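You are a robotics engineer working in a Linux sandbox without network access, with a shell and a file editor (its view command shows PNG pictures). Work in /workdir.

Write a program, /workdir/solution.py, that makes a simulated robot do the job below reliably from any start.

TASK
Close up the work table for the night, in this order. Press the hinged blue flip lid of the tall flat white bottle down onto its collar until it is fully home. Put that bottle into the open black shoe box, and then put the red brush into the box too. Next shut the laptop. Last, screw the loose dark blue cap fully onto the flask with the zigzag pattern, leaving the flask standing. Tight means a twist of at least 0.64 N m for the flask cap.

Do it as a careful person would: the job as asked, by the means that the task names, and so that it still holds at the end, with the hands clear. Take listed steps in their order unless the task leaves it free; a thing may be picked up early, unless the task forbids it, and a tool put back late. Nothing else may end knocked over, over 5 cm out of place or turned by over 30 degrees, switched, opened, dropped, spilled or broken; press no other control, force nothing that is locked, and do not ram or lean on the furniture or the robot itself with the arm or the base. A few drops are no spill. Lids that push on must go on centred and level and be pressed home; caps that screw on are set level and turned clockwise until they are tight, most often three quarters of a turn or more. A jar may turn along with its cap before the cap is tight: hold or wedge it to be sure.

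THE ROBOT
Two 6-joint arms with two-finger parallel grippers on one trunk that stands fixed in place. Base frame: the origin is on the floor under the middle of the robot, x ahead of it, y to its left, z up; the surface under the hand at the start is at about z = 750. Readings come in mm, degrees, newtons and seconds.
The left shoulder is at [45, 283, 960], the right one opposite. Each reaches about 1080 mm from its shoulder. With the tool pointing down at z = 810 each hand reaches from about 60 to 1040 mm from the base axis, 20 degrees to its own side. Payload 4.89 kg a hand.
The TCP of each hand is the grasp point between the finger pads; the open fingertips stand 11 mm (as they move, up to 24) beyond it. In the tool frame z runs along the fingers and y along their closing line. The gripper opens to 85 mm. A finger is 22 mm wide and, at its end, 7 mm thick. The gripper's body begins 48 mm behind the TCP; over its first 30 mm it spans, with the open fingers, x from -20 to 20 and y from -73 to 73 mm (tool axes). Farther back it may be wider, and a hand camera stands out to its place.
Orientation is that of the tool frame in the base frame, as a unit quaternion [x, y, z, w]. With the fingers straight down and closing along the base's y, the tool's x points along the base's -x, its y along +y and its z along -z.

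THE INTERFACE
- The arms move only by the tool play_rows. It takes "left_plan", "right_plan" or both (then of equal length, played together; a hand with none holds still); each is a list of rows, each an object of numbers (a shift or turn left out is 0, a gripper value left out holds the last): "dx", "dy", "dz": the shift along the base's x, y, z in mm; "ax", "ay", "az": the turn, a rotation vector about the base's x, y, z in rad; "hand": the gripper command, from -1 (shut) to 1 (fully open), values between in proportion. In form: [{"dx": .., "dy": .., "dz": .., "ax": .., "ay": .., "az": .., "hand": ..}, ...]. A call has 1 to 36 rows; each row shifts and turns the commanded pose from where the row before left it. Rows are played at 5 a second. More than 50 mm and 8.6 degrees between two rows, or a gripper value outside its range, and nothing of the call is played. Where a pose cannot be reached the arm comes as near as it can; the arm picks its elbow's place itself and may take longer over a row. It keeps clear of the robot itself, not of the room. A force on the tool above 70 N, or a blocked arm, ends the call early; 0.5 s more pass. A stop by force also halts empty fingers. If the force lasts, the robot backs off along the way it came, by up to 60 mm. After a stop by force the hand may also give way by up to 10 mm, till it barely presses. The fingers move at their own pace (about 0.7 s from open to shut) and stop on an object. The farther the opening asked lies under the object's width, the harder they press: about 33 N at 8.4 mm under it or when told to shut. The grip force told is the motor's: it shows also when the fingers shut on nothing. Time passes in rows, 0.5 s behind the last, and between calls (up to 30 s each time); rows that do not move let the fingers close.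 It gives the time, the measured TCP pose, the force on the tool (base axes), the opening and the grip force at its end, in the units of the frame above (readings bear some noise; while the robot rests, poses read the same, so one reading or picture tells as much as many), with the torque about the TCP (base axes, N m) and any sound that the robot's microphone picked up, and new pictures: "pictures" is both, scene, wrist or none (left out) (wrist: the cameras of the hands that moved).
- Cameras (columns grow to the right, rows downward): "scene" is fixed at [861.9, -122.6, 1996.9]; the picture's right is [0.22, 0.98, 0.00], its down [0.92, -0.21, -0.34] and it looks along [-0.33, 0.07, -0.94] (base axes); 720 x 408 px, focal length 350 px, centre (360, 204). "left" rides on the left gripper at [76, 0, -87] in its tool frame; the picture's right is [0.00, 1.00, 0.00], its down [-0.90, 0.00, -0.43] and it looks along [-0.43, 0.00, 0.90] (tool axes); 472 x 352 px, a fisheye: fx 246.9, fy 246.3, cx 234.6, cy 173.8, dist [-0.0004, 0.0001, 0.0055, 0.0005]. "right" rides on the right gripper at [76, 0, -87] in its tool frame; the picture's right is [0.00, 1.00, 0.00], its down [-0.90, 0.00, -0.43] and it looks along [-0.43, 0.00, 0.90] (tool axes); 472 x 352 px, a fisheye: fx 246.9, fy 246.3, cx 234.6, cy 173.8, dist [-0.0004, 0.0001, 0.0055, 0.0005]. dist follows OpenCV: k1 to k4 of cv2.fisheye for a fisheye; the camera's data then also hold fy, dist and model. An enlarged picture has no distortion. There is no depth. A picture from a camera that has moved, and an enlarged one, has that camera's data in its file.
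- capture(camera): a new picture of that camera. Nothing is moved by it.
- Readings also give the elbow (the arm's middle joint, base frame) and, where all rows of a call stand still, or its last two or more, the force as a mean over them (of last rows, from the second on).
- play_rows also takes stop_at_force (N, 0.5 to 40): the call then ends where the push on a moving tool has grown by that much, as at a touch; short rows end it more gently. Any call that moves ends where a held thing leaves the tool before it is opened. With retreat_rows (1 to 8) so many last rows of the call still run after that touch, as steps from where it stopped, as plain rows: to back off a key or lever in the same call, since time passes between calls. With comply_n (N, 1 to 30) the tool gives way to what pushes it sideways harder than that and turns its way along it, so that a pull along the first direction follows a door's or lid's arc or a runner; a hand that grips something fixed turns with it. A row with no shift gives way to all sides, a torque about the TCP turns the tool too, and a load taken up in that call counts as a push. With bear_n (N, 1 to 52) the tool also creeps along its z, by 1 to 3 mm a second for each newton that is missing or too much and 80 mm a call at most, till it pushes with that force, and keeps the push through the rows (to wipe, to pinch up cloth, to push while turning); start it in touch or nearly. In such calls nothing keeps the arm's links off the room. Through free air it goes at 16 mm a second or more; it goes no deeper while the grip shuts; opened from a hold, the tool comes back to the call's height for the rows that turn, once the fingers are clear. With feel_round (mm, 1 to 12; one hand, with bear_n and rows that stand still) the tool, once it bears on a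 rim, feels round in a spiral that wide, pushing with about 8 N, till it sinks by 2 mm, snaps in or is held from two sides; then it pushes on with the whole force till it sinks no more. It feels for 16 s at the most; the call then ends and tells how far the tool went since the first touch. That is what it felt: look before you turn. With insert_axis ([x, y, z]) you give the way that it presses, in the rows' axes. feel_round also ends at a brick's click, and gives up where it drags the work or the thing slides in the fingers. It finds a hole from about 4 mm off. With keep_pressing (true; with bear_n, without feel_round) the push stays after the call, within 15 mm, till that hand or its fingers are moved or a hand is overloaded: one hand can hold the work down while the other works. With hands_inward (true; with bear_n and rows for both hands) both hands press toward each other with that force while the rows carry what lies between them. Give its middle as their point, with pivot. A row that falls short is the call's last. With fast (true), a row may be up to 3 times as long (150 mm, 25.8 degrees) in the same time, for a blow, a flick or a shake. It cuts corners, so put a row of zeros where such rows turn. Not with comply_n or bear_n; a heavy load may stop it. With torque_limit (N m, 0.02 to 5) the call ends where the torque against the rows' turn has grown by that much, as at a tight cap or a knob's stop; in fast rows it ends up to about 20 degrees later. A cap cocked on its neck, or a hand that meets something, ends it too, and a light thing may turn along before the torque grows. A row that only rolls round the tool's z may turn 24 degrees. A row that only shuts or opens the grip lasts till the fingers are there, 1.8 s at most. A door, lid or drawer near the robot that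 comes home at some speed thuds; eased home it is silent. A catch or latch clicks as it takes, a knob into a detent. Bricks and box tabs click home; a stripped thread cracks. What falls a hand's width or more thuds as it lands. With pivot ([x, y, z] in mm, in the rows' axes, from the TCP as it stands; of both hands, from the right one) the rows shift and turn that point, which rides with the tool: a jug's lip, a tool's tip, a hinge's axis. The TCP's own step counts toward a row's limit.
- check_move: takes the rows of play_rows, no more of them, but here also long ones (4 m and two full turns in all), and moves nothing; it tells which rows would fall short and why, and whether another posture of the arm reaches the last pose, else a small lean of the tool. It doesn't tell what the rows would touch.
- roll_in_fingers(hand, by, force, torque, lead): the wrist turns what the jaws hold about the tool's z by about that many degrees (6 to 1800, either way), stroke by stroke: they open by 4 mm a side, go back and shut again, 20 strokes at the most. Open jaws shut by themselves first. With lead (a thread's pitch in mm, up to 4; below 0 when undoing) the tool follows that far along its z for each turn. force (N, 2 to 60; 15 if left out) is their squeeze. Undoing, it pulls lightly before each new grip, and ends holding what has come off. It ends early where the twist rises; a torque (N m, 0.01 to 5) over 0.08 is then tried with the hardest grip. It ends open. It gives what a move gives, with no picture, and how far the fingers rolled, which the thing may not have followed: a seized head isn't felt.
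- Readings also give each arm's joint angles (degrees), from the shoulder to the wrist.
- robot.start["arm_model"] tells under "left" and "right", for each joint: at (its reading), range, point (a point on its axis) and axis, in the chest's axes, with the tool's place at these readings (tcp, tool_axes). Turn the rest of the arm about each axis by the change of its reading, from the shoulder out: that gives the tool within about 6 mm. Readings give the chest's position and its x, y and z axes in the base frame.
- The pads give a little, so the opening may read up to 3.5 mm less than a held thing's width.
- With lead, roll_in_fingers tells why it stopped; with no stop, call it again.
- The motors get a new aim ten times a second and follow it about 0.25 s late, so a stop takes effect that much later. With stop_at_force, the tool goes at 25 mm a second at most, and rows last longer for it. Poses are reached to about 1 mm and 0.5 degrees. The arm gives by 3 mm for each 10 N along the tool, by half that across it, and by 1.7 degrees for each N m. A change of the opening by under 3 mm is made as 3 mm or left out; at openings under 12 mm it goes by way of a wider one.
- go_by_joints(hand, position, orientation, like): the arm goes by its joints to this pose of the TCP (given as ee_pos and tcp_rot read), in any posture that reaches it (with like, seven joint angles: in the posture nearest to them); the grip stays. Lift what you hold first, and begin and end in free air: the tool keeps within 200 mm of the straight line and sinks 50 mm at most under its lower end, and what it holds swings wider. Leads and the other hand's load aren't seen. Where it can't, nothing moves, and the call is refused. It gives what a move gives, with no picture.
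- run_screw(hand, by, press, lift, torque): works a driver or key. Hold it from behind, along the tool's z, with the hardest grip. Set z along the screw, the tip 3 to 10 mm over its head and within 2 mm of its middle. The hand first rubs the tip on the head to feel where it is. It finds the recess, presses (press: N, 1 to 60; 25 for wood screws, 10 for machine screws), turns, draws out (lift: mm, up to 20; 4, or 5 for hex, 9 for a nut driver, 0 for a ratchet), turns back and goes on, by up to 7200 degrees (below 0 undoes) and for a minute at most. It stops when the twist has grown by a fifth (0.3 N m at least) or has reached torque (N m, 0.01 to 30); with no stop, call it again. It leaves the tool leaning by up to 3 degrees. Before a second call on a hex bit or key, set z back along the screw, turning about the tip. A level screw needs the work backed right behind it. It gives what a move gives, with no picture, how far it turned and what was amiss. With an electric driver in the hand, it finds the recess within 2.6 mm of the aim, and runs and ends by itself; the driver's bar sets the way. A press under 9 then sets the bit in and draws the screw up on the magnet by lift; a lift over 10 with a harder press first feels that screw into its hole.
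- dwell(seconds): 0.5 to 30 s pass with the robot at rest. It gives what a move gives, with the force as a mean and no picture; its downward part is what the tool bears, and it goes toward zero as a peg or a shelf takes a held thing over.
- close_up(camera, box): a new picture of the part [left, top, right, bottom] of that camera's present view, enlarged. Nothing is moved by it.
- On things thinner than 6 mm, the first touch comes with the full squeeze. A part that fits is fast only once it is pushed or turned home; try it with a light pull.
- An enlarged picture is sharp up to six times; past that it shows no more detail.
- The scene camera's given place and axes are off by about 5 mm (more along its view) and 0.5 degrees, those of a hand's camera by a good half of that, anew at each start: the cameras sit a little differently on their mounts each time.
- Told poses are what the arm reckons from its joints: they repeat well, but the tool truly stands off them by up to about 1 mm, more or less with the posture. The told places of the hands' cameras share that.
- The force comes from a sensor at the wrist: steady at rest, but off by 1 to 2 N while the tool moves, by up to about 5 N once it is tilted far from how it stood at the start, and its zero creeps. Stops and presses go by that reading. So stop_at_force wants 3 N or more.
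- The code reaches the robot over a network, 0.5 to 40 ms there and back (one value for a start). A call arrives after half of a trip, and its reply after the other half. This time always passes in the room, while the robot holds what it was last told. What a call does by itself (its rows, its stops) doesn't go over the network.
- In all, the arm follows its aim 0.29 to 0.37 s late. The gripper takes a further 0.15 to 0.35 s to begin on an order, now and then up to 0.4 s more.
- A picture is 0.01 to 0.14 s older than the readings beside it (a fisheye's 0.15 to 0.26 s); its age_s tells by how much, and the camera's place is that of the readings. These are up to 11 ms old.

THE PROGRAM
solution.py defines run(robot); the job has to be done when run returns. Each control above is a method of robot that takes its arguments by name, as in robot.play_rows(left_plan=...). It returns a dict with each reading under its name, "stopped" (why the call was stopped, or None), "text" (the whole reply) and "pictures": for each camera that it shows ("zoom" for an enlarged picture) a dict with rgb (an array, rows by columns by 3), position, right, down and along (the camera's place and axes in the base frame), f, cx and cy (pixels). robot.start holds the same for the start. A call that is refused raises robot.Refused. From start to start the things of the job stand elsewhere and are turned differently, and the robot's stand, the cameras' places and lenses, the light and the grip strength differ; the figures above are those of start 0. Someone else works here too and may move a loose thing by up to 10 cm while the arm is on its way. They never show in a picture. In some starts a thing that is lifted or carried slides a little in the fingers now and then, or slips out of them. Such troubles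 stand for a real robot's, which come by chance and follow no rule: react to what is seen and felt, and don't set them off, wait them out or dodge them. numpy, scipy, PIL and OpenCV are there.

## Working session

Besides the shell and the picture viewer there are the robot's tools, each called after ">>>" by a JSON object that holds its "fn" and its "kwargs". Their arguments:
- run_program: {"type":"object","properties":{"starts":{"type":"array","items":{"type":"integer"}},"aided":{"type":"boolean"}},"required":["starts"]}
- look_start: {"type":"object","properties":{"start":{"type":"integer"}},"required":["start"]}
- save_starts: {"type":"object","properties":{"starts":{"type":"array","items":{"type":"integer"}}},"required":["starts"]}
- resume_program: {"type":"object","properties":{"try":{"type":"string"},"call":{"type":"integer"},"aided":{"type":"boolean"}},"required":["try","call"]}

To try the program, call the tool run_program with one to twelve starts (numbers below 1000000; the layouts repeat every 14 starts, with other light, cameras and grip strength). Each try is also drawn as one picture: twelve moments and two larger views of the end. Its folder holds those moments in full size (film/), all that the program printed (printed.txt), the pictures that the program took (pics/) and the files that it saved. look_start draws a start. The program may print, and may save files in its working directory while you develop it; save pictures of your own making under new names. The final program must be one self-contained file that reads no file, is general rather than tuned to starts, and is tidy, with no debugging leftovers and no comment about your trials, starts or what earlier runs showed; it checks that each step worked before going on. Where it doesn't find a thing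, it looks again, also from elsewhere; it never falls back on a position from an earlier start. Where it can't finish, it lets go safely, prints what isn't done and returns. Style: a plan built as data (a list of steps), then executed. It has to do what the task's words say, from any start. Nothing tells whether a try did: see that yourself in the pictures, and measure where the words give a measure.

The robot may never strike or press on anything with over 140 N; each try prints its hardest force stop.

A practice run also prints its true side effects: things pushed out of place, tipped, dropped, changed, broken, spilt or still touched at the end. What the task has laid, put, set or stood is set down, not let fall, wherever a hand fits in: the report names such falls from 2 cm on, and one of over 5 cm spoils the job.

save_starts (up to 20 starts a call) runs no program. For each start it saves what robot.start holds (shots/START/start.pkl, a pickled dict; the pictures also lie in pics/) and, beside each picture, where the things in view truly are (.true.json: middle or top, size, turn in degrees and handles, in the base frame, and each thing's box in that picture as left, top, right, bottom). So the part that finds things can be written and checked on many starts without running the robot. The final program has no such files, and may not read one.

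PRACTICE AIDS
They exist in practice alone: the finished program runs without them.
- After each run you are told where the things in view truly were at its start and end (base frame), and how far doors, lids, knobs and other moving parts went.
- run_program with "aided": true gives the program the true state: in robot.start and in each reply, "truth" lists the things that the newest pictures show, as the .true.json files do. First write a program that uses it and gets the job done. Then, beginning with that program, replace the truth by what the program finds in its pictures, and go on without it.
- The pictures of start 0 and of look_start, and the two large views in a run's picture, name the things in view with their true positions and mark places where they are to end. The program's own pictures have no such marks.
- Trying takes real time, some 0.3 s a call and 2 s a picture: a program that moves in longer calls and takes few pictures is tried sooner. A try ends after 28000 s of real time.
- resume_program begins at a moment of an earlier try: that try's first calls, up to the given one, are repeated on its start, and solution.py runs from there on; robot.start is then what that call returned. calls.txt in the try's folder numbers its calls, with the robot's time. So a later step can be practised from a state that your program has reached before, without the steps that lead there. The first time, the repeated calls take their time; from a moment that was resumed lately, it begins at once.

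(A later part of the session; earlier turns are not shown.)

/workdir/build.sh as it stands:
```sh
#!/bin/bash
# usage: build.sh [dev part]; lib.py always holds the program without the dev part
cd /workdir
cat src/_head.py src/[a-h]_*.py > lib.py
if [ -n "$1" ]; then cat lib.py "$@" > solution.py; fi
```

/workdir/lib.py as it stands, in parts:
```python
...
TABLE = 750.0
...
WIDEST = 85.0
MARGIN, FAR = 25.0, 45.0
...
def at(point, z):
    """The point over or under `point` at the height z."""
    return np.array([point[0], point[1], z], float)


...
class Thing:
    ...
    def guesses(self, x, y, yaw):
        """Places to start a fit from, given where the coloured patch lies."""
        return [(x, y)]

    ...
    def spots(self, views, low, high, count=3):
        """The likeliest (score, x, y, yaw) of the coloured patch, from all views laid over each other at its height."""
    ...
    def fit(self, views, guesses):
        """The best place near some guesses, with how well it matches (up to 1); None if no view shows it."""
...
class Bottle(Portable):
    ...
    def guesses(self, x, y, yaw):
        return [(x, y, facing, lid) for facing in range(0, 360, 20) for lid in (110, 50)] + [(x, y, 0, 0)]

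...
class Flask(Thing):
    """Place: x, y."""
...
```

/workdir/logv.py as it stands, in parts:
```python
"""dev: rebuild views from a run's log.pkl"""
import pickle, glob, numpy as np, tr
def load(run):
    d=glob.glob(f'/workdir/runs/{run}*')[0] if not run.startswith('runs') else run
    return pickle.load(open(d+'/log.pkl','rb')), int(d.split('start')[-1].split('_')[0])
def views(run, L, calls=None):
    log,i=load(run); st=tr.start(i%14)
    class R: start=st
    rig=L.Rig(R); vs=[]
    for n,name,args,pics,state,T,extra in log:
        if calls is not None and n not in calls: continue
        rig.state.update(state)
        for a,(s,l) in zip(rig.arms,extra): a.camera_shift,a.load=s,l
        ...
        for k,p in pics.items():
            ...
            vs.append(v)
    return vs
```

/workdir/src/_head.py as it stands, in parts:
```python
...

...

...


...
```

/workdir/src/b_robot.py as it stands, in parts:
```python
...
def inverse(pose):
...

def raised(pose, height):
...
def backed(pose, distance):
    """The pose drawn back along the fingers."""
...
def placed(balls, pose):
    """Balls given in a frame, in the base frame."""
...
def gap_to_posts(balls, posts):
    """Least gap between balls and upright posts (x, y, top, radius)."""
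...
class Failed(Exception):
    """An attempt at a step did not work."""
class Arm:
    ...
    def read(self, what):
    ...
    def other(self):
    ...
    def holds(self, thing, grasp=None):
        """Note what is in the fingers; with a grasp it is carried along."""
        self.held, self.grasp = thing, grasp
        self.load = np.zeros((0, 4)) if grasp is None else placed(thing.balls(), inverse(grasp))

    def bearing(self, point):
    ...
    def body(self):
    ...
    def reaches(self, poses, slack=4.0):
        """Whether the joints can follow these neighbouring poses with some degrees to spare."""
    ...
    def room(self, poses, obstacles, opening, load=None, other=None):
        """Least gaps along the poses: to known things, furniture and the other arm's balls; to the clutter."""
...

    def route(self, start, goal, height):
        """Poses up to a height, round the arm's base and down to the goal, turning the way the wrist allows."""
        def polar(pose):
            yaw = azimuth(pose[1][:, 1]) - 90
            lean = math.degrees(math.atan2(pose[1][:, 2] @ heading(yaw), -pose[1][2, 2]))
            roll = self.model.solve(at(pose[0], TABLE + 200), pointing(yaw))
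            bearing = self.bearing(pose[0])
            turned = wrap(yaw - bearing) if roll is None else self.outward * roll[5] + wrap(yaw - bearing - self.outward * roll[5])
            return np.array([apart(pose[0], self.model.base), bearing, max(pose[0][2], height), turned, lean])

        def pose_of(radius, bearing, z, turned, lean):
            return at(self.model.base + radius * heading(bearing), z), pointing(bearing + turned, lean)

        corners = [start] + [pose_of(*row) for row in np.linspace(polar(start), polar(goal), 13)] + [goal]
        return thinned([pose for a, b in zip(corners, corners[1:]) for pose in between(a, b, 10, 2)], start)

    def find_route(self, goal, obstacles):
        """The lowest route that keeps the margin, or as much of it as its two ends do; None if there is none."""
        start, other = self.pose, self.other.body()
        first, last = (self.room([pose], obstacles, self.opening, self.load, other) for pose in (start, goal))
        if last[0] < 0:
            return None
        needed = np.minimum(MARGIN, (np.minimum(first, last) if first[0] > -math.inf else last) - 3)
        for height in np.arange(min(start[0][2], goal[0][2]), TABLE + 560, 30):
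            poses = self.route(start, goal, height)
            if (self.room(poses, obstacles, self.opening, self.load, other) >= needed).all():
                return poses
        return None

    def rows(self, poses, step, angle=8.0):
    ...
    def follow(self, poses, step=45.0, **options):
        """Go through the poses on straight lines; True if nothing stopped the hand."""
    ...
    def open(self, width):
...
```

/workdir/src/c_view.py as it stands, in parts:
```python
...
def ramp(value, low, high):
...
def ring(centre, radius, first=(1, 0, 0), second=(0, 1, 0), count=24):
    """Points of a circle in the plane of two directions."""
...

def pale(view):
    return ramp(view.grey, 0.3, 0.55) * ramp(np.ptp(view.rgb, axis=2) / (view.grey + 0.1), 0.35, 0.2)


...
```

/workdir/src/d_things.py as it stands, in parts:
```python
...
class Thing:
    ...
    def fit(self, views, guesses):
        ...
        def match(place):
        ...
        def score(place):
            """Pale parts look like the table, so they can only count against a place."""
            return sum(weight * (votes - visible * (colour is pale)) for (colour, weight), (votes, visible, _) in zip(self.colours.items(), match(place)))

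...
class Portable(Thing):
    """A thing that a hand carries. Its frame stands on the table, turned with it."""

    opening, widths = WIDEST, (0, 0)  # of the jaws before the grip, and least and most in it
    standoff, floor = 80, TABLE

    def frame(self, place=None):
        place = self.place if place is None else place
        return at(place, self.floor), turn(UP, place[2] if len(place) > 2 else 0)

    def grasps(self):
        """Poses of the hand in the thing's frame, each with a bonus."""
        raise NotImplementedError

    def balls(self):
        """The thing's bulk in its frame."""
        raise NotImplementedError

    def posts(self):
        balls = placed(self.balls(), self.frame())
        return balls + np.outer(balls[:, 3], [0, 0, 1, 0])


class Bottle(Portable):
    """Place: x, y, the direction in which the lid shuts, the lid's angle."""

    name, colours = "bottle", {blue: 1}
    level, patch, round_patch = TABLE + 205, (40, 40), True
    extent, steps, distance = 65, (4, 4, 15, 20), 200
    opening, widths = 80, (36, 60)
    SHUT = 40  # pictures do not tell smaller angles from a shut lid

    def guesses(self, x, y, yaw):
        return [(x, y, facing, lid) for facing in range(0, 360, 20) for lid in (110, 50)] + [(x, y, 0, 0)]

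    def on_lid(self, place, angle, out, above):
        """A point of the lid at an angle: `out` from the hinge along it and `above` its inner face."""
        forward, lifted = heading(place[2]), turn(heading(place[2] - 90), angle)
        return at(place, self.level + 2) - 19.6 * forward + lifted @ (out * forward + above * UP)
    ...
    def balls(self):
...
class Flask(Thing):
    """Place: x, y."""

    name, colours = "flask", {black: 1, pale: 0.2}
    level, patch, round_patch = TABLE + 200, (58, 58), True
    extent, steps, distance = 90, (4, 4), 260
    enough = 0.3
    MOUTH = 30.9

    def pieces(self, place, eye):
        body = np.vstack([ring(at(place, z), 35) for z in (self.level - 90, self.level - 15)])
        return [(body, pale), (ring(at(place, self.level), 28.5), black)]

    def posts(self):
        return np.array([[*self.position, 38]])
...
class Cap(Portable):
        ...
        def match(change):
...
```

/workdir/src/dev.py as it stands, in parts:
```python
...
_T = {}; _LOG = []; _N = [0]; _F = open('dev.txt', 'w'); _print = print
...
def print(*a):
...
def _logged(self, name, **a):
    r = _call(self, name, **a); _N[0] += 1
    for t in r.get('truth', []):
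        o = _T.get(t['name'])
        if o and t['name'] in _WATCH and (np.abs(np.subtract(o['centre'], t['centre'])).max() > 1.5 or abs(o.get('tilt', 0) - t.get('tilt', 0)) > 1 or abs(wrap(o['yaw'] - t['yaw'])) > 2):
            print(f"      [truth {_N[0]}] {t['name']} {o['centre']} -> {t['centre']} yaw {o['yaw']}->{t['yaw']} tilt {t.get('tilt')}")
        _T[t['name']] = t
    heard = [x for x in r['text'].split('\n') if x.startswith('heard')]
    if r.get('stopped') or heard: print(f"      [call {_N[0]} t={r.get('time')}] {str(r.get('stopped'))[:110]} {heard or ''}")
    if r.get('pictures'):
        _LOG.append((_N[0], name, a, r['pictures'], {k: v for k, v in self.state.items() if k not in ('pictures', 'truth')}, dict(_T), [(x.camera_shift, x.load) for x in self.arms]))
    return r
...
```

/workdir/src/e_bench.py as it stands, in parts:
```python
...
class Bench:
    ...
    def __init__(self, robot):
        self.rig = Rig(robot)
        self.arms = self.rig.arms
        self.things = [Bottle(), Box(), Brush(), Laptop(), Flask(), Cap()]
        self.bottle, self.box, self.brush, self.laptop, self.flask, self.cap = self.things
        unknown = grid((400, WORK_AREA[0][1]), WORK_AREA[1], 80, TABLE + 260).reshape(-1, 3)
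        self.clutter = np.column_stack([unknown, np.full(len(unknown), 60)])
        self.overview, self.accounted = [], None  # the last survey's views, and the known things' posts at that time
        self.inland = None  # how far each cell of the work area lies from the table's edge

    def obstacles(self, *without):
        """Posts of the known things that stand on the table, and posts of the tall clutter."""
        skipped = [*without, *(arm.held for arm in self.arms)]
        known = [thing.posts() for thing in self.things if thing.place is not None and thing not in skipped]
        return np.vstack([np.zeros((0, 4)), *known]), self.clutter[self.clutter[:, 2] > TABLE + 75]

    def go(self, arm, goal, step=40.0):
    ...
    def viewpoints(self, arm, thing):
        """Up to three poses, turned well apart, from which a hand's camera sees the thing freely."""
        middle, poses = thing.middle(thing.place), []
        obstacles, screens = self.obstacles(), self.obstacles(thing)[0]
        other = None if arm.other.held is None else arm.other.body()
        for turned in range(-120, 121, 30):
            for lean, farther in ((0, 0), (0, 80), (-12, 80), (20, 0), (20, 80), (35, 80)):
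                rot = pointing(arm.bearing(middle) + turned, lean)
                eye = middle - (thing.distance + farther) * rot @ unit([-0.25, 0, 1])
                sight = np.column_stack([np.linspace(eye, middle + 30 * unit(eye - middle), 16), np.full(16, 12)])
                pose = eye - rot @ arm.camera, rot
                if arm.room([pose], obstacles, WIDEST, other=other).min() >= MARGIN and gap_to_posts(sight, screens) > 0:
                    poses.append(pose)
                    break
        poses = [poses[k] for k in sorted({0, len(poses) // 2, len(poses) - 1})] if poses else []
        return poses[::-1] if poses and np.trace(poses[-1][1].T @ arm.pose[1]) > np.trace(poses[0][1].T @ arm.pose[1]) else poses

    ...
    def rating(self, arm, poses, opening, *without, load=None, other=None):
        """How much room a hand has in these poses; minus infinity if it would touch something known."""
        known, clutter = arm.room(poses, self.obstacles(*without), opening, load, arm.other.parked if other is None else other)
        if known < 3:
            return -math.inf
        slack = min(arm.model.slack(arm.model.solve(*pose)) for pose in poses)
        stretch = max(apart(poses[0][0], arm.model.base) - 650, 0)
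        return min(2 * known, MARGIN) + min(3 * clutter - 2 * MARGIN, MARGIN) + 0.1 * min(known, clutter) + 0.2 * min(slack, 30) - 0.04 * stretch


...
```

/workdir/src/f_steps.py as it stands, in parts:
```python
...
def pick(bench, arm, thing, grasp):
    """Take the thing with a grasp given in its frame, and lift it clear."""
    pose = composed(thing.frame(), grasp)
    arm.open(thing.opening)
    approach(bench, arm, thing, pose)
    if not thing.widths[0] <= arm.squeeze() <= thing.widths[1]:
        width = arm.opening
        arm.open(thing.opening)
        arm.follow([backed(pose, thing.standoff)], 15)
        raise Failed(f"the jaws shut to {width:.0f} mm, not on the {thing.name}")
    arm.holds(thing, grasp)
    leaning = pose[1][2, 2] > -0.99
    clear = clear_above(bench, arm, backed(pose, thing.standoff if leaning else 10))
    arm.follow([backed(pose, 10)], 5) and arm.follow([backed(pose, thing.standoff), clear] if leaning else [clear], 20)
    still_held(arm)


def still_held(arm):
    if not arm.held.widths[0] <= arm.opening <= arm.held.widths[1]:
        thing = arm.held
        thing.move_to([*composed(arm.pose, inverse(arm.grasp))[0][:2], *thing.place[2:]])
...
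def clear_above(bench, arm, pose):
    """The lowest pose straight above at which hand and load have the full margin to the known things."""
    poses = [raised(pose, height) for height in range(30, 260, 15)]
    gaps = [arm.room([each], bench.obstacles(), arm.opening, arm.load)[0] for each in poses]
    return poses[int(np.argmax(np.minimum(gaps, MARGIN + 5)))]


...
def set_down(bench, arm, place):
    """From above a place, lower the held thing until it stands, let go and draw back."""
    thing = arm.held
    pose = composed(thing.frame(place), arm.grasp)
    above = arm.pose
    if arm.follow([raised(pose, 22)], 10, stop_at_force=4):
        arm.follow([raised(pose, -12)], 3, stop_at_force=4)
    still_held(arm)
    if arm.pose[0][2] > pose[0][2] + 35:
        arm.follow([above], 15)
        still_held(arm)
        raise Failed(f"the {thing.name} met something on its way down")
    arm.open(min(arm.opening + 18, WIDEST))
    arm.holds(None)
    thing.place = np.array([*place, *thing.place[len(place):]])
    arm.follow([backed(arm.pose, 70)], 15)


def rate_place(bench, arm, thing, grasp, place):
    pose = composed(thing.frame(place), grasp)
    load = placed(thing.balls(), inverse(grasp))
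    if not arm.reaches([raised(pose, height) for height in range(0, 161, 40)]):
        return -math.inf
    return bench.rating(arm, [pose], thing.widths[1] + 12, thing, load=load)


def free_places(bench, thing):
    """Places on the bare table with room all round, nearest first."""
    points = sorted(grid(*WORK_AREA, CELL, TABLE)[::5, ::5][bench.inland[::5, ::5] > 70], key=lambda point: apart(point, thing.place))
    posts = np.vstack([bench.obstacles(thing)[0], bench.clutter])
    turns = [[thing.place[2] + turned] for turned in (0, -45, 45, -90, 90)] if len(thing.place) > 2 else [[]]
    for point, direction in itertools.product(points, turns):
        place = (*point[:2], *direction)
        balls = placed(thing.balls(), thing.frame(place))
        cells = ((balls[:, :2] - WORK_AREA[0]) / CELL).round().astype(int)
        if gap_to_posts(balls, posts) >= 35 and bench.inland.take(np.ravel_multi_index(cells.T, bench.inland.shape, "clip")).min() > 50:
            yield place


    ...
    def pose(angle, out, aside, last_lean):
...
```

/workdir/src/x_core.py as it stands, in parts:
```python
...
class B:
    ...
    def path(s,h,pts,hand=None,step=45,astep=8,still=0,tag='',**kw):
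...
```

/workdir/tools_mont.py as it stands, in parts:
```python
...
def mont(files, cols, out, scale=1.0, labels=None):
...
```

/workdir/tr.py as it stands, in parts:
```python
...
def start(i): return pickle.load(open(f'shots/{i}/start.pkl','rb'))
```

```bash
cd /workdir; sed -n '/^5\./,$p' runs/017_start0/dev.txt | cut -c1-190; echo; sed -n '/^3\./,$p' runs/017_start3/dev.txt | cut -c1-170 | head -40; echo; sed -n '/^6\./,$p' runs/017_start1/dev.txt | cut -c1-150 | head; echo;  sed -n '/^5\./,$p' runs/017_start7/dev.txt | cut -c1-150 | head
```

```text
5. shut the laptop
    [find 183] laptop 3v True q0.77 [817. 257. -16. 111.] err [-2.   0.1 -0.  -0.4]
    [best] reach the laptop's lid: 79 of 20/40 ['left']
      [call 191 t=396.4] stopped in row 12 (left hand): the force on the tool changed by as much as was asked; the commanded pose now l 
  the laptop's lid was pressed down to +1.5 mm from shut
    [find 202] laptop 3v True q0.90 [820. 257. -16.  -7.] err [ 1.3 -0.1 -0.2 -6.6]
6. screw the cap onto the flask
    [find 212] flask 3v True q0.51 [ 523. -465.] err [0.8 0.3]
    [find 221] cap 3v True q0.78 [ 501. -350.] err [ 0.5 -0.1]
    [best] turn the cap while the other hand holds the flask: 123 of 11/22 ['right']
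      [truth 227] flask cap [500.0, -350.0, 762.0] -> [501.0, -351.0, 771.0] yaw 90.0->90.0 tilt 0
      [truth 228] flask cap [501.0, -351.0, 771.0] -> [500.0, -350.0, 802.0] yaw 90.0->90.0 tilt 1
    [best] hold the flask: 65 of 18/72 []
      [truth 229] flask cap [500.0, -350.0, 802.0] -> [528.0, -534.0, 999.0] yaw 90.0->124.0 tilt 0
      [truth 243] zigzag-patterned flask [522.0, -465.0, 850.0] -> [520.0, -467.0, 850.0] yaw 49.0->48.0 tilt 0
      [truth 248] flask cap [528.0, -535.0, 999.0] -> [517.0, -395.0, 998.0] yaw 124.0->-56.0 tilt 0
      [truth 252] flask cap [517.0, -395.0, 998.0] -> [520.0, -467.0, 981.0] yaw -56.0->-56.0 tilt 0
      [truth 256] flask cap [520.0, -467.0, 981.0] -> [521.0, -467.0, 966.0] yaw -56.0->-56.0 tilt 0
      [call 256 t=550.1] stopped in row 10 (right hand): the force on the tool changed by as much as was asked; the commanded pose now  
   touched True [ 0.1  0.2 27.4] [0.3, 0.5, 0.6]
      [truth 258] flask cap [521.0, -467.0, 966.0] -> [521.0, -466.0, 963.0] yaw -56.0->85.0 tilt 0
   stroke 219 [-0.2 -0.1 25. ] [-1.2, -0.2, 4.3] [-0.08, 0.04, 0.09] 0.07
      [truth 263] flask cap [520.0, -467.0, 963.0] -> [520.0, -467.0, 962.0] yaw 85.0->-38.0 tilt 0
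      [call 263 t=576.7] stopped in row 22 (right hand): the torque grew by the amount asked; the commanded pose is now the measured on 
   stroke 341 [ 0.5  0.  22. ] [1.2, 0.6, 0.5] [-0.15, -0.09, -0.49] -0.51
      [truth 265] zigzag-patterned flask [521.0, -467.0, 850.0] -> [521.0, -467.0, 850.0] yaw 47.0->40.0 tilt 0
      [truth 265] flask cap [521.0, -467.0, 962.0] -> [520.0, -467.0, 962.0] yaw -37.0->-58.0 tilt 0
   slow 362 [ 0.3 -0.2 22. ] [0.3, -0.3, 0.4] [-0.25, 0.09, 1.18] 1.16
  the cap was turned by 362 degrees, up to a twist of 1.16 N m
    [find 281] cap 3v True q0.80 [ 523. -468.] err [0.6 0.3]
7. take the hands clear
Done.
cpu 23

3. put the bottle into the box
    [find 72] box 3v True q0.92 [433. 178.  75.] err [-0.5  0.6 -1.2]
    [find 82] bottle 3v True q0.65 [ 472. -168.  203.    0.] err [ 0.9 -0.1 -1.   0. ]
    [best] put the bottle into the box: 67 of 4/4 ['right']
      [truth 89] cream cleaner [472.0, -167.0, 853.0] -> [473.0, -168.0, 863.0] yaw -66.0->-66.0 tilt 0
      [truth 90] cream cleaner [473.0, -168.0, 863.0] -> [472.0, -167.0, 856.0] yaw -66.0->-65.0 tilt 1
    [best] put the bottle into the box: 62 of 4/4 []
      [truth 91] cream cleaner [472.0, -167.0, 856.0] -> [403.0, 68.0, 968.0] yaw -65.0->165.0 tilt 0
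      [truth 92] cream cleaner [403.0, 68.0, 968.0] -> [403.0, 68.0, 959.0] yaw 165.0->165.0 tilt 0
      [truth 95] cream cleaner [403.0, 68.0, 958.0] -> [405.0, 68.0, 857.0] yaw 165.0->165.0 tilt 0
      [call 95 t=185.6] stopped in row 12 (right hand): the force on the tool changed by as much as was asked; the commanded pose now  
      [truth 96] cream cleaner [405.0, 68.0, 857.0] -> [402.0, 68.0, 959.0] yaw 165.0->165.0 tilt 0
  the bottle met something on its way down
    [best] lay the bottle down: 121 of 63/84 []
      [truth 97] cream cleaner [402.0, 68.0, 959.0] -> [483.0, -130.0, 860.0] yaw 165.0->-65.0 tilt 21
      [truth 97] shoe box [433.0, 177.0, 808.0] -> [480.0, -2.0, 808.0] yaw -104.0->-115.0 tilt 0
      [truth 97] red sole brush [676.0, 9.0, 770.0] -> [694.0, -1.0, 770.0] yaw 79.0->82.0 tilt 0
      [truth 97] zigzag-patterned flask [345.0, -115.0, 850.0] -> [336.0, -147.0, 850.0] yaw -172.0->180.0 tilt 0
      [truth 97] pump collar [650.0, 79.0, 823.0] -> [652.0, 78.0, 823.0] yaw -60.0->-60.0 tilt 0
      [call 97 t=196.5] None ['heard: click']
      [call 98 t=197.5] stopped in row 1 (right hand): the force on the tool changed by as much as was asked; the commanded pose now l 
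  the bottle met something on its way down
    [best] lay the bottle down: 121 of 63/84 []
      [call 101 t=201.0] stopped in row 2 (right hand): the force on the tool changed by as much as was asked; the commanded pose now l 
  the bottle met something on its way down
    [best] lay the bottle down: 121 of 63/84 []
      [call 104 t=204.5] stopped in row 2 (right hand): the force on the tool changed by as much as was asked; the commanded pose now l 
  the bottle met something on its way down
    [best] lay the bottle down: 121 of 63/84 []
      [call 107 t=208.0] stopped in row 1 (right hand): the force on the tool changed by as much as was asked; the commanded pose now l 
  the bottle met something on its way down
    [best] lay the bottle down: 121 of 63/84 []
      [truth 110] cream cleaner [483.0, -132.0, 860.0] -> [483.0, -134.0, 861.0] yaw -65.0->-65.0 tilt 19
      [call 110 t=211.5] stopped in row 2 (right hand): the force on the tool changed by as much as was asked; the commanded pose now l 
  the bottle met something on its way down
Not done: put the bottle into the box; put the brush into the box; shut the laptop; screw the cap onto the flask
cpu 17

6. screw the cap onto the flask
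    [find 211] flask 3v True q0.58 [ 294. -257.] err [-159.5 -106.4]
    [find 220] flask 3v True q0.72 [ 452. -153.] err [-1.2 -1.7]
    [find 229] flask 3v True q0.59 [ 293. -260.] err [-159.9 -108.9]
    [find 238] flask 3v True q0.70 [ 452. -154.] err [-1.1 -2.8]
    [find 247] flask 3v True q0.58 [ 293. -262.] err [-159.5 -110.9]
  the flask cannot be seen clearly
    [find 256] flask 3v True q0.71 [ 452. -154.] err [-1.4 -2.7]
    [find 265] flask 3v True q0.56 [ 293. -262.] err [-160.2 -111.2]
    [find 274] flask 3v True q0.70 [ 452. -153.] err [-1.1 -2.4]

5. shut the laptop
  the left arm has no free way
  the left arm has no free way
  the left arm has no free way
Not done: shut the laptop; screw the cap onto the flask
cpu 21
```

View /workdir/runs/017_start3/film.png

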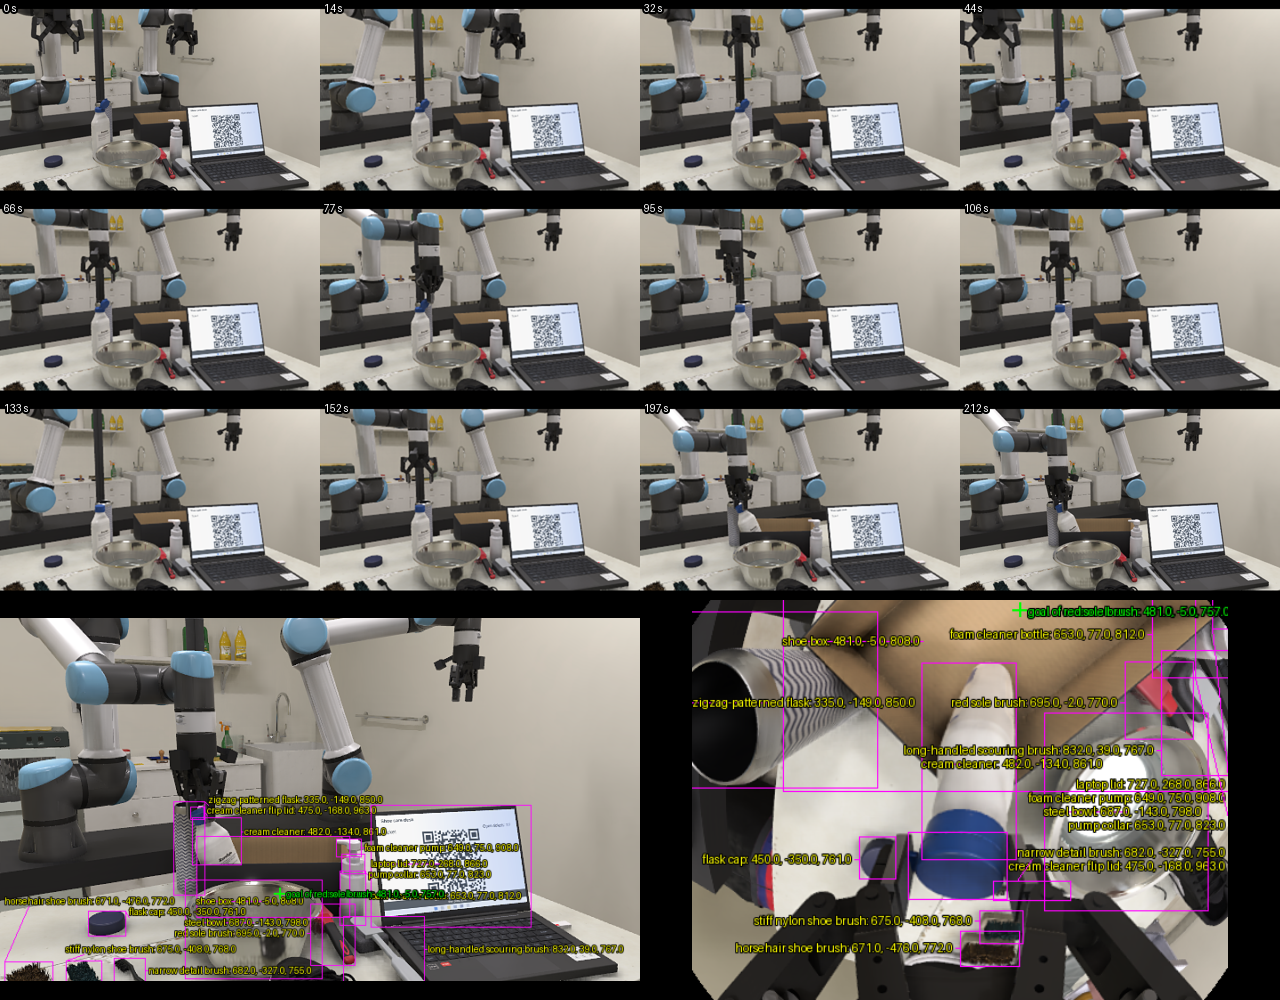

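```bash
cd /workdir && cat > tmp/t28.py <<'EOF'
import sys; sys.path.insert(0,'/workdir')
import logv, lib as L, numpy as np, cv2
from tools_mont import mont
np.set_printoptions(precision=2,suppress=True,linewidth=200)
vs=logv.views('017_start1',L,range(203,212)); v0=logv.views('017_start0',L,range(203,213)); v3=logv.views('017_start3',L,range(84,96))
th=L.Flask(); near=np.array([451,-148.])
for s,*spot in th.spots(vs,near-170,near+170): print(round(s,2),np.array(spot),th.fit(vs,th.guesses(*spot)))
print(th.fit(vs,[near]))
mont([v.raw[...,::-1] for v in vs+v0+v3],3,'tmp/m.png',1.1)
v7=logv.views('017_start7',L); print(v7[-1].pose, v7[-1].state['left_joint angles'])
EOF
python3 tmp/t28.py
```

```text
0.93 [ 455.  -149.8    0. ] (array([ 453.37, -151.31]), np.float64(0.08710022515106622))
0.41 [ 298.4 -254.2    0. ] (array([ 293.8 , -256.68]), np.float64(0.6002842113920064))
0.33 [ 292.6 -126.6    0. ] (array([ 293.98, -140.05]), np.float64(0.10771657891675974))
(array([ 452.92, -151.25]), np.float64(0.0906334758858152))
(array([ 791.3,  209.4, 1234.9]), array([[ 0.68,  0.72,  0.14],
       [ 0.71, -0.69,  0.15],
       [ 0.21, -0.  , -0.98]])) [9.1, 41.0, 0.0, 21.9, 69.7, 100.0, -125.2]
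```

View /workdir/tmp/m.png

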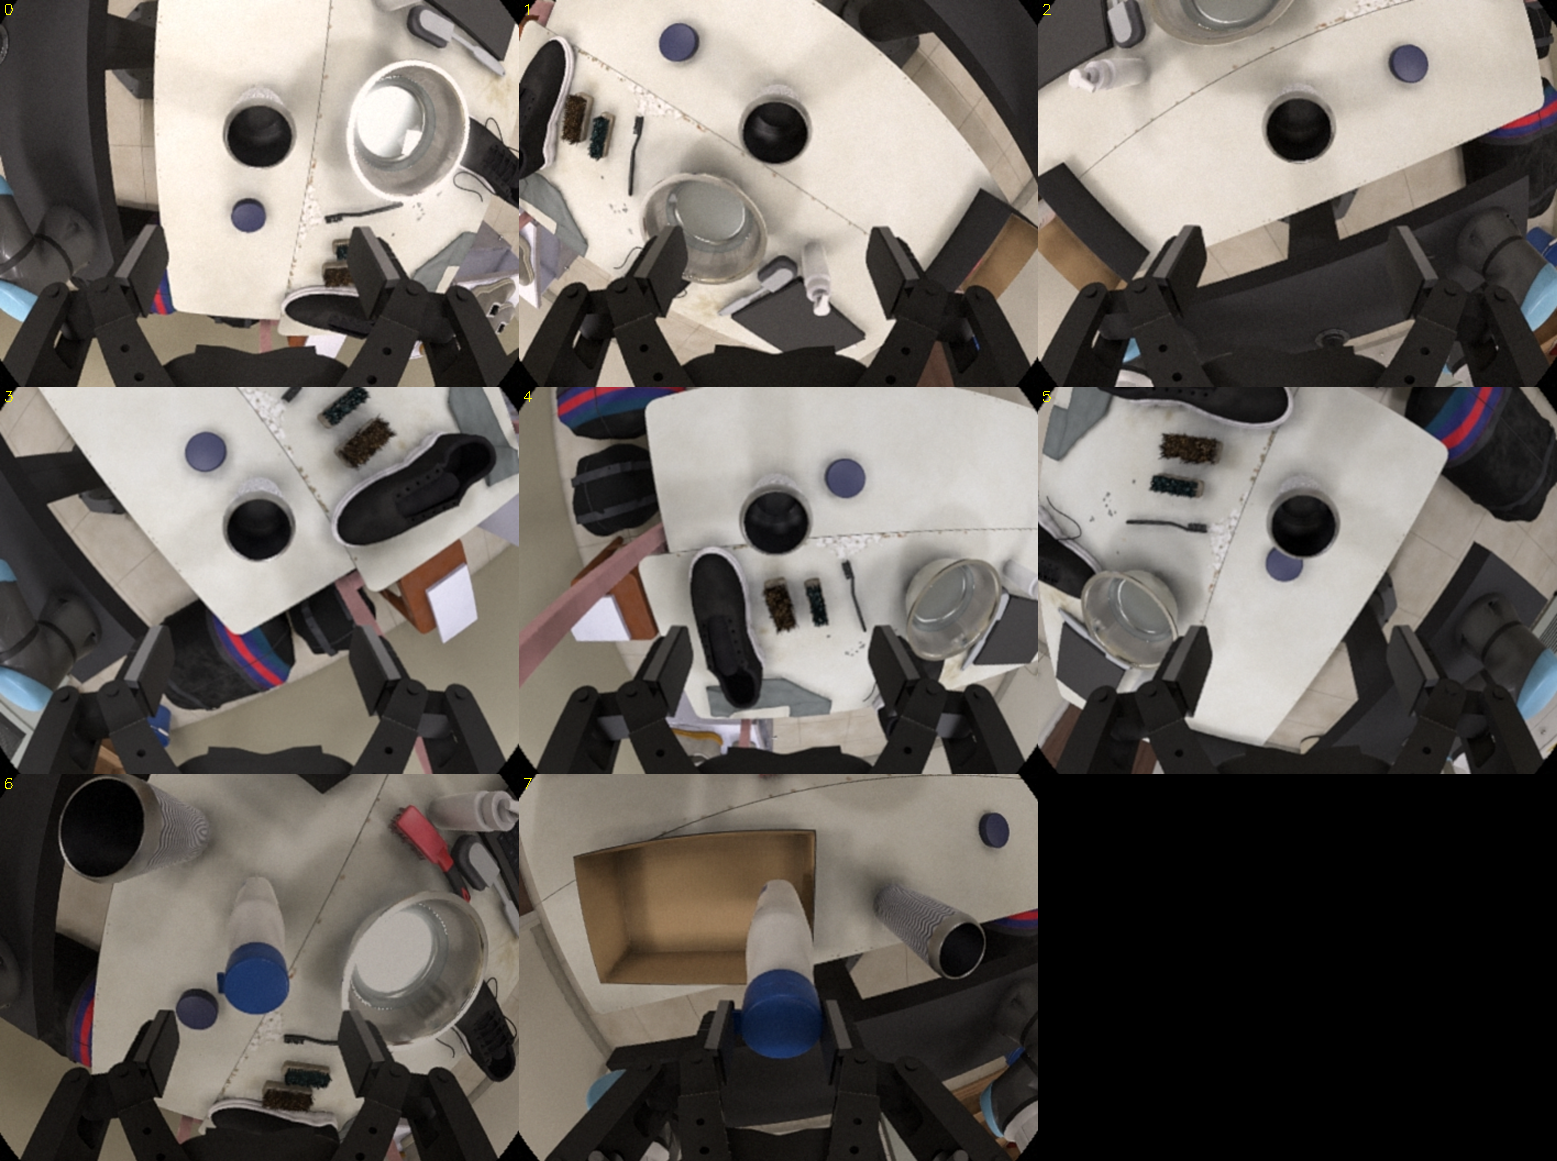

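```bash
cd /workdir && python3 - <<'EOF'
def sub(p,*pairs):
    s=open(p).read()
    for a,b in pairs:
        assert a in s,(p,a)
        s=s.replace(a,b)
    open(p,'w').write(s)
sub('src/c_view.py',('''def pale(view):''','''def not_black(view):
    return ramp(view.grey, 0.16, 0.3)


def pale(view):'''))
sub('src/d_things.py',('{black: 1, pale: 0.2}','{black: 1, not_black: 0.3}'),
('''        body = np.vstack([ring(at(place, z), 35) for z in (self.level - 90, self.level - 15)])
        return [(body, pale), (ring(at(place, self.level), 28.5), black)]''','''        body = np.vstack([ring(at(place, self.level - 90), 35), ring(at(place, self.level), 41)])
        return [(body, not_black), (ring(at(place, self.level), 29.5), black)]'''),
('''            """Pale parts look like the table, so they can only count against a place."""
            return sum(weight * (votes - visible * (colour is pale)) for (colour, weight), (votes, visible, _) in zip(self.colours.items(), match(place)))''',
'''            """Colours that the table has too can only count against a place."""
            votes, visible, _ = match(place).T
            return (votes - visible * [colour in (pale, not_black) for colour in self.colours]) @ list(self.colours.values())'''),
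("    standoff, floor = 80, TABLE\n","    standoff, floor = 80, TABLE\n    slide = 20  # how far it can slide down in the fingers and still be held\n"),
("    opening, widths = 80, (36, 60)\n","    opening, widths, slide = 80, (35, 60), 52\n"))
sub('src/b_robot.py',
('''        self.held, self.grasp = thing, grasp
        self.load = np.zeros((0, 4)) if grasp is None else placed(thing.balls(), inverse(grasp))
''','''        self.held, self.grasp, self.load = thing, grasp, np.zeros((0, 4))
        if grasp is not None:
            self.load = placed(np.vstack([thing.balls(), thing.balls() - [0, 0, thing.slide, 0]]), inverse(grasp))
'''),
('''    def route(self, start, goal, height):
        """Poses up to a height, round the arm's base and down to the goal, turning the way the wrist allows."""''',
'''    def route(self, start, goal, height, tuck):
        """Poses up to a height, round the arm's base (nearer to it by `tuck`) and down to the goal, turning the way the wrist allows."""'''),
('''        corners = [start] + [pose_of(*row) for row in np.linspace(polar(start), polar(goal), 13)] + [goal]
''','''        rows = np.linspace(polar(start), polar(goal), 13)
        rows[:, 0] -= tuck * np.sin(np.linspace(0, math.pi, len(rows)))
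        corners = [start, *(pose_of(*row) for row in rows), goal]
'''),
('''        for height in np.arange(min(start[0][2], goal[0][2]), TABLE + 560, 30):
            poses = self.route(start, goal, height)
''','''        for tuck, height in itertools.product((0, 120, -120), np.arange(min(start[0][2], goal[0][2]), TABLE + 560, 30)):
            poses = self.route(start, goal, height, tuck)
'''))
sub('src/e_bench.py',
('''"""Posts of the known things that stand on the table, and posts of the tall clutter."""''','''"""Posts of the known things that stand on the table, and posts of the clutter."""'''),
("self.clutter[self.clutter[:, 2] > TABLE + 75]\n","self.clutter\n"),
('''        known, clutter = arm.room(poses, self.obstacles(*without), opening, load, arm.other.parked if other is None else other)
''','''        obstacles = self.obstacles(*without)[0], self.clutter[self.clutter[:, 2] > TABLE + 75]
        known, clutter = arm.room(poses, obstacles, opening, load, arm.other.parked if other is None else other)
'''),
("                if arm.room([pose], obstacles, WIDEST, other=other).min() >= MARGIN and gap_to_posts(sight, screens) > 0:",
 "                free = arm.reaches([pose], 14) and arm.room([pose], obstacles, WIDEST, other=other).min() >= MARGIN\n                if free and gap_to_posts(sight, screens) > 0:"),
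("other = None if arm.other.held is None else arm.other.body()","other = arm.other.parked if arm.other.held is None else arm.other.body()"))
sub('src/f_steps.py',
('''    arm.holds(thing, grasp)
    leaning = pose[1][2, 2] > -0.99
    clear = clear_above(bench, arm, backed(pose, thing.standoff if leaning else 10))
    arm.follow([backed(pose, 10)], 5) and arm.follow([backed(pose, thing.standoff), clear] if leaning else [clear], 20)
    still_held(arm)
''','''    arm.holds(thing, grasp)
    gripped, leaning = arm.opening, pose[1][2, 2] > -0.99
    way = [backed(pose, thing.standoff)] if leaning else []
    if arm.follow([backed(pose, 10)], 5):
        arm.follow([*way, clear_above(bench, arm, way[0] if way else pose)], 20)
    still_held(arm)
    if abs(arm.opening - gripped) > 2.5 and not leaning:
        set_down(bench, arm, thing.place[:3])
        raise Failed(f"the {thing.name} slid in the fingers and was set down again")
'''),
("for height in range(30, 260, 15)]","for height in range(arm.held.slide + 15, 260, 15)]"),
('''    if arm.follow([raised(pose, 22)], 10, stop_at_force=4):
        arm.follow([raised(pose, -12)], 3, stop_at_force=4)
    still_held(arm)
    if arm.pose[0][2] > pose[0][2] + 35:''','''    if arm.follow([raised(pose, thing.slide + 8)], 10, stop_at_force=4):
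        arm.follow([raised(pose, -12)], 3, stop_at_force=4)
    still_held(arm)
    if arm.pose[0][2] > pose[0][2] + thing.slide + 15:'''),
("for height in range(0, 161, 40)]","for height in range(0, 201, 40)]"),
("    posts = np.vstack([bench.obstacles(thing)[0], bench.clutter])\n","    posts = np.vstack(bench.obstacles(thing))\n"))
sub('src/dev.py',
('''    heard = [''','''    for arm in self.arms:
        if arm.held is not None and name == 'play_rows' and arm.name + '_plan' in a:
            t = _T[dict(bottle='cream cleaner', brush='red sole brush', cap='flask cap', flask='zigzag-patterned flask')[arm.held.name]] if _T else dict(centre=arm.pose[0])
            print(f"      [hold {_N[0]} t={r['time']}] {arm.held.name} tcp {arm.pose[0].round(0)} w {arm.opening} g {arm.read('gripper_force')} F {arm.read('force')} M {arm.read('moment')} in hand {(arm.pose[1].T @ (t['centre'] - arm.pose[0])).round(0)} tilt {t.get('tilt')}")
    heard = ['''),
("        if o and t['name'] in _WATCH and","        if o and t['name'] in _WATCH and t['name'] not in [dict(bottle='cream cleaner', brush='red sole brush', cap='flask cap').get(x.held.name) for x in self.arms if x.held] and"))
EOF
./build.sh src/dev.py; python3 tmp/t28.py | head -5;  python3 tmp/t22.py | cut -d'|' -f1,3
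```

```text
0.93 [ 455.  -149.8    0. ] (array([ 453.32, -151.13]), np.float64(0.8376621398364356))
0.41 [ 298.4 -254.2    0. ] (array([ 294.54, -258.04]), np.float64(0.45515686828429486))
0.33 [ 292.6 -126.6    0. ] (array([ 292.39, -142.61]), np.float64(0.2623291877487666))
(array([ 453.17, -151.09]), np.float64(0.834460573686617))
(array([ 791.3,  209.4, 1234.9]), array([[ 0.68,  0.72,  0.14],
1 | flask [-1.9  3.2] q0.90 0.4s 
14 | flask [-1.4 -2.2] q0.88 0.4s 
15 | flask [-0.  -2.3] q0.90 0.4s 
16 | flask [-1.5  0.5] q0.88 0.3s 
17 | flask [-1.2 -2.4] q0.77 0.3s 
18 | flask [1.8 1.1] q0.79 0.3s 
19 | flask [ 2.  -1.5] q0.88 0.3s 
20 | flask [ 1.3 -0.9] q0.89 0.3s 
21 | flask [1.6 1. ] q0.88 0.4s 
22 | flask [-0.5 -0.3] q0.93 0.4s 
23 | flask [-2.1 -2.5] q0.84 0.4s 
24 | flask [-0.  -1.2] q0.64 0.4s 
25 | flask [-3.3 -0.9] q0.86 0.4s 
26 | flask [-3.6  1. ] q0.85 0.4s 
27 | flask [-3.8  2.5] q0.92 0.4s 
```

```bash
cd /workdir && sed -i 's/^    enough = 0.3$/    enough = 0.5/' src/d_things.py && ./build.sh src/dev.py
```

```text
(no output)
```

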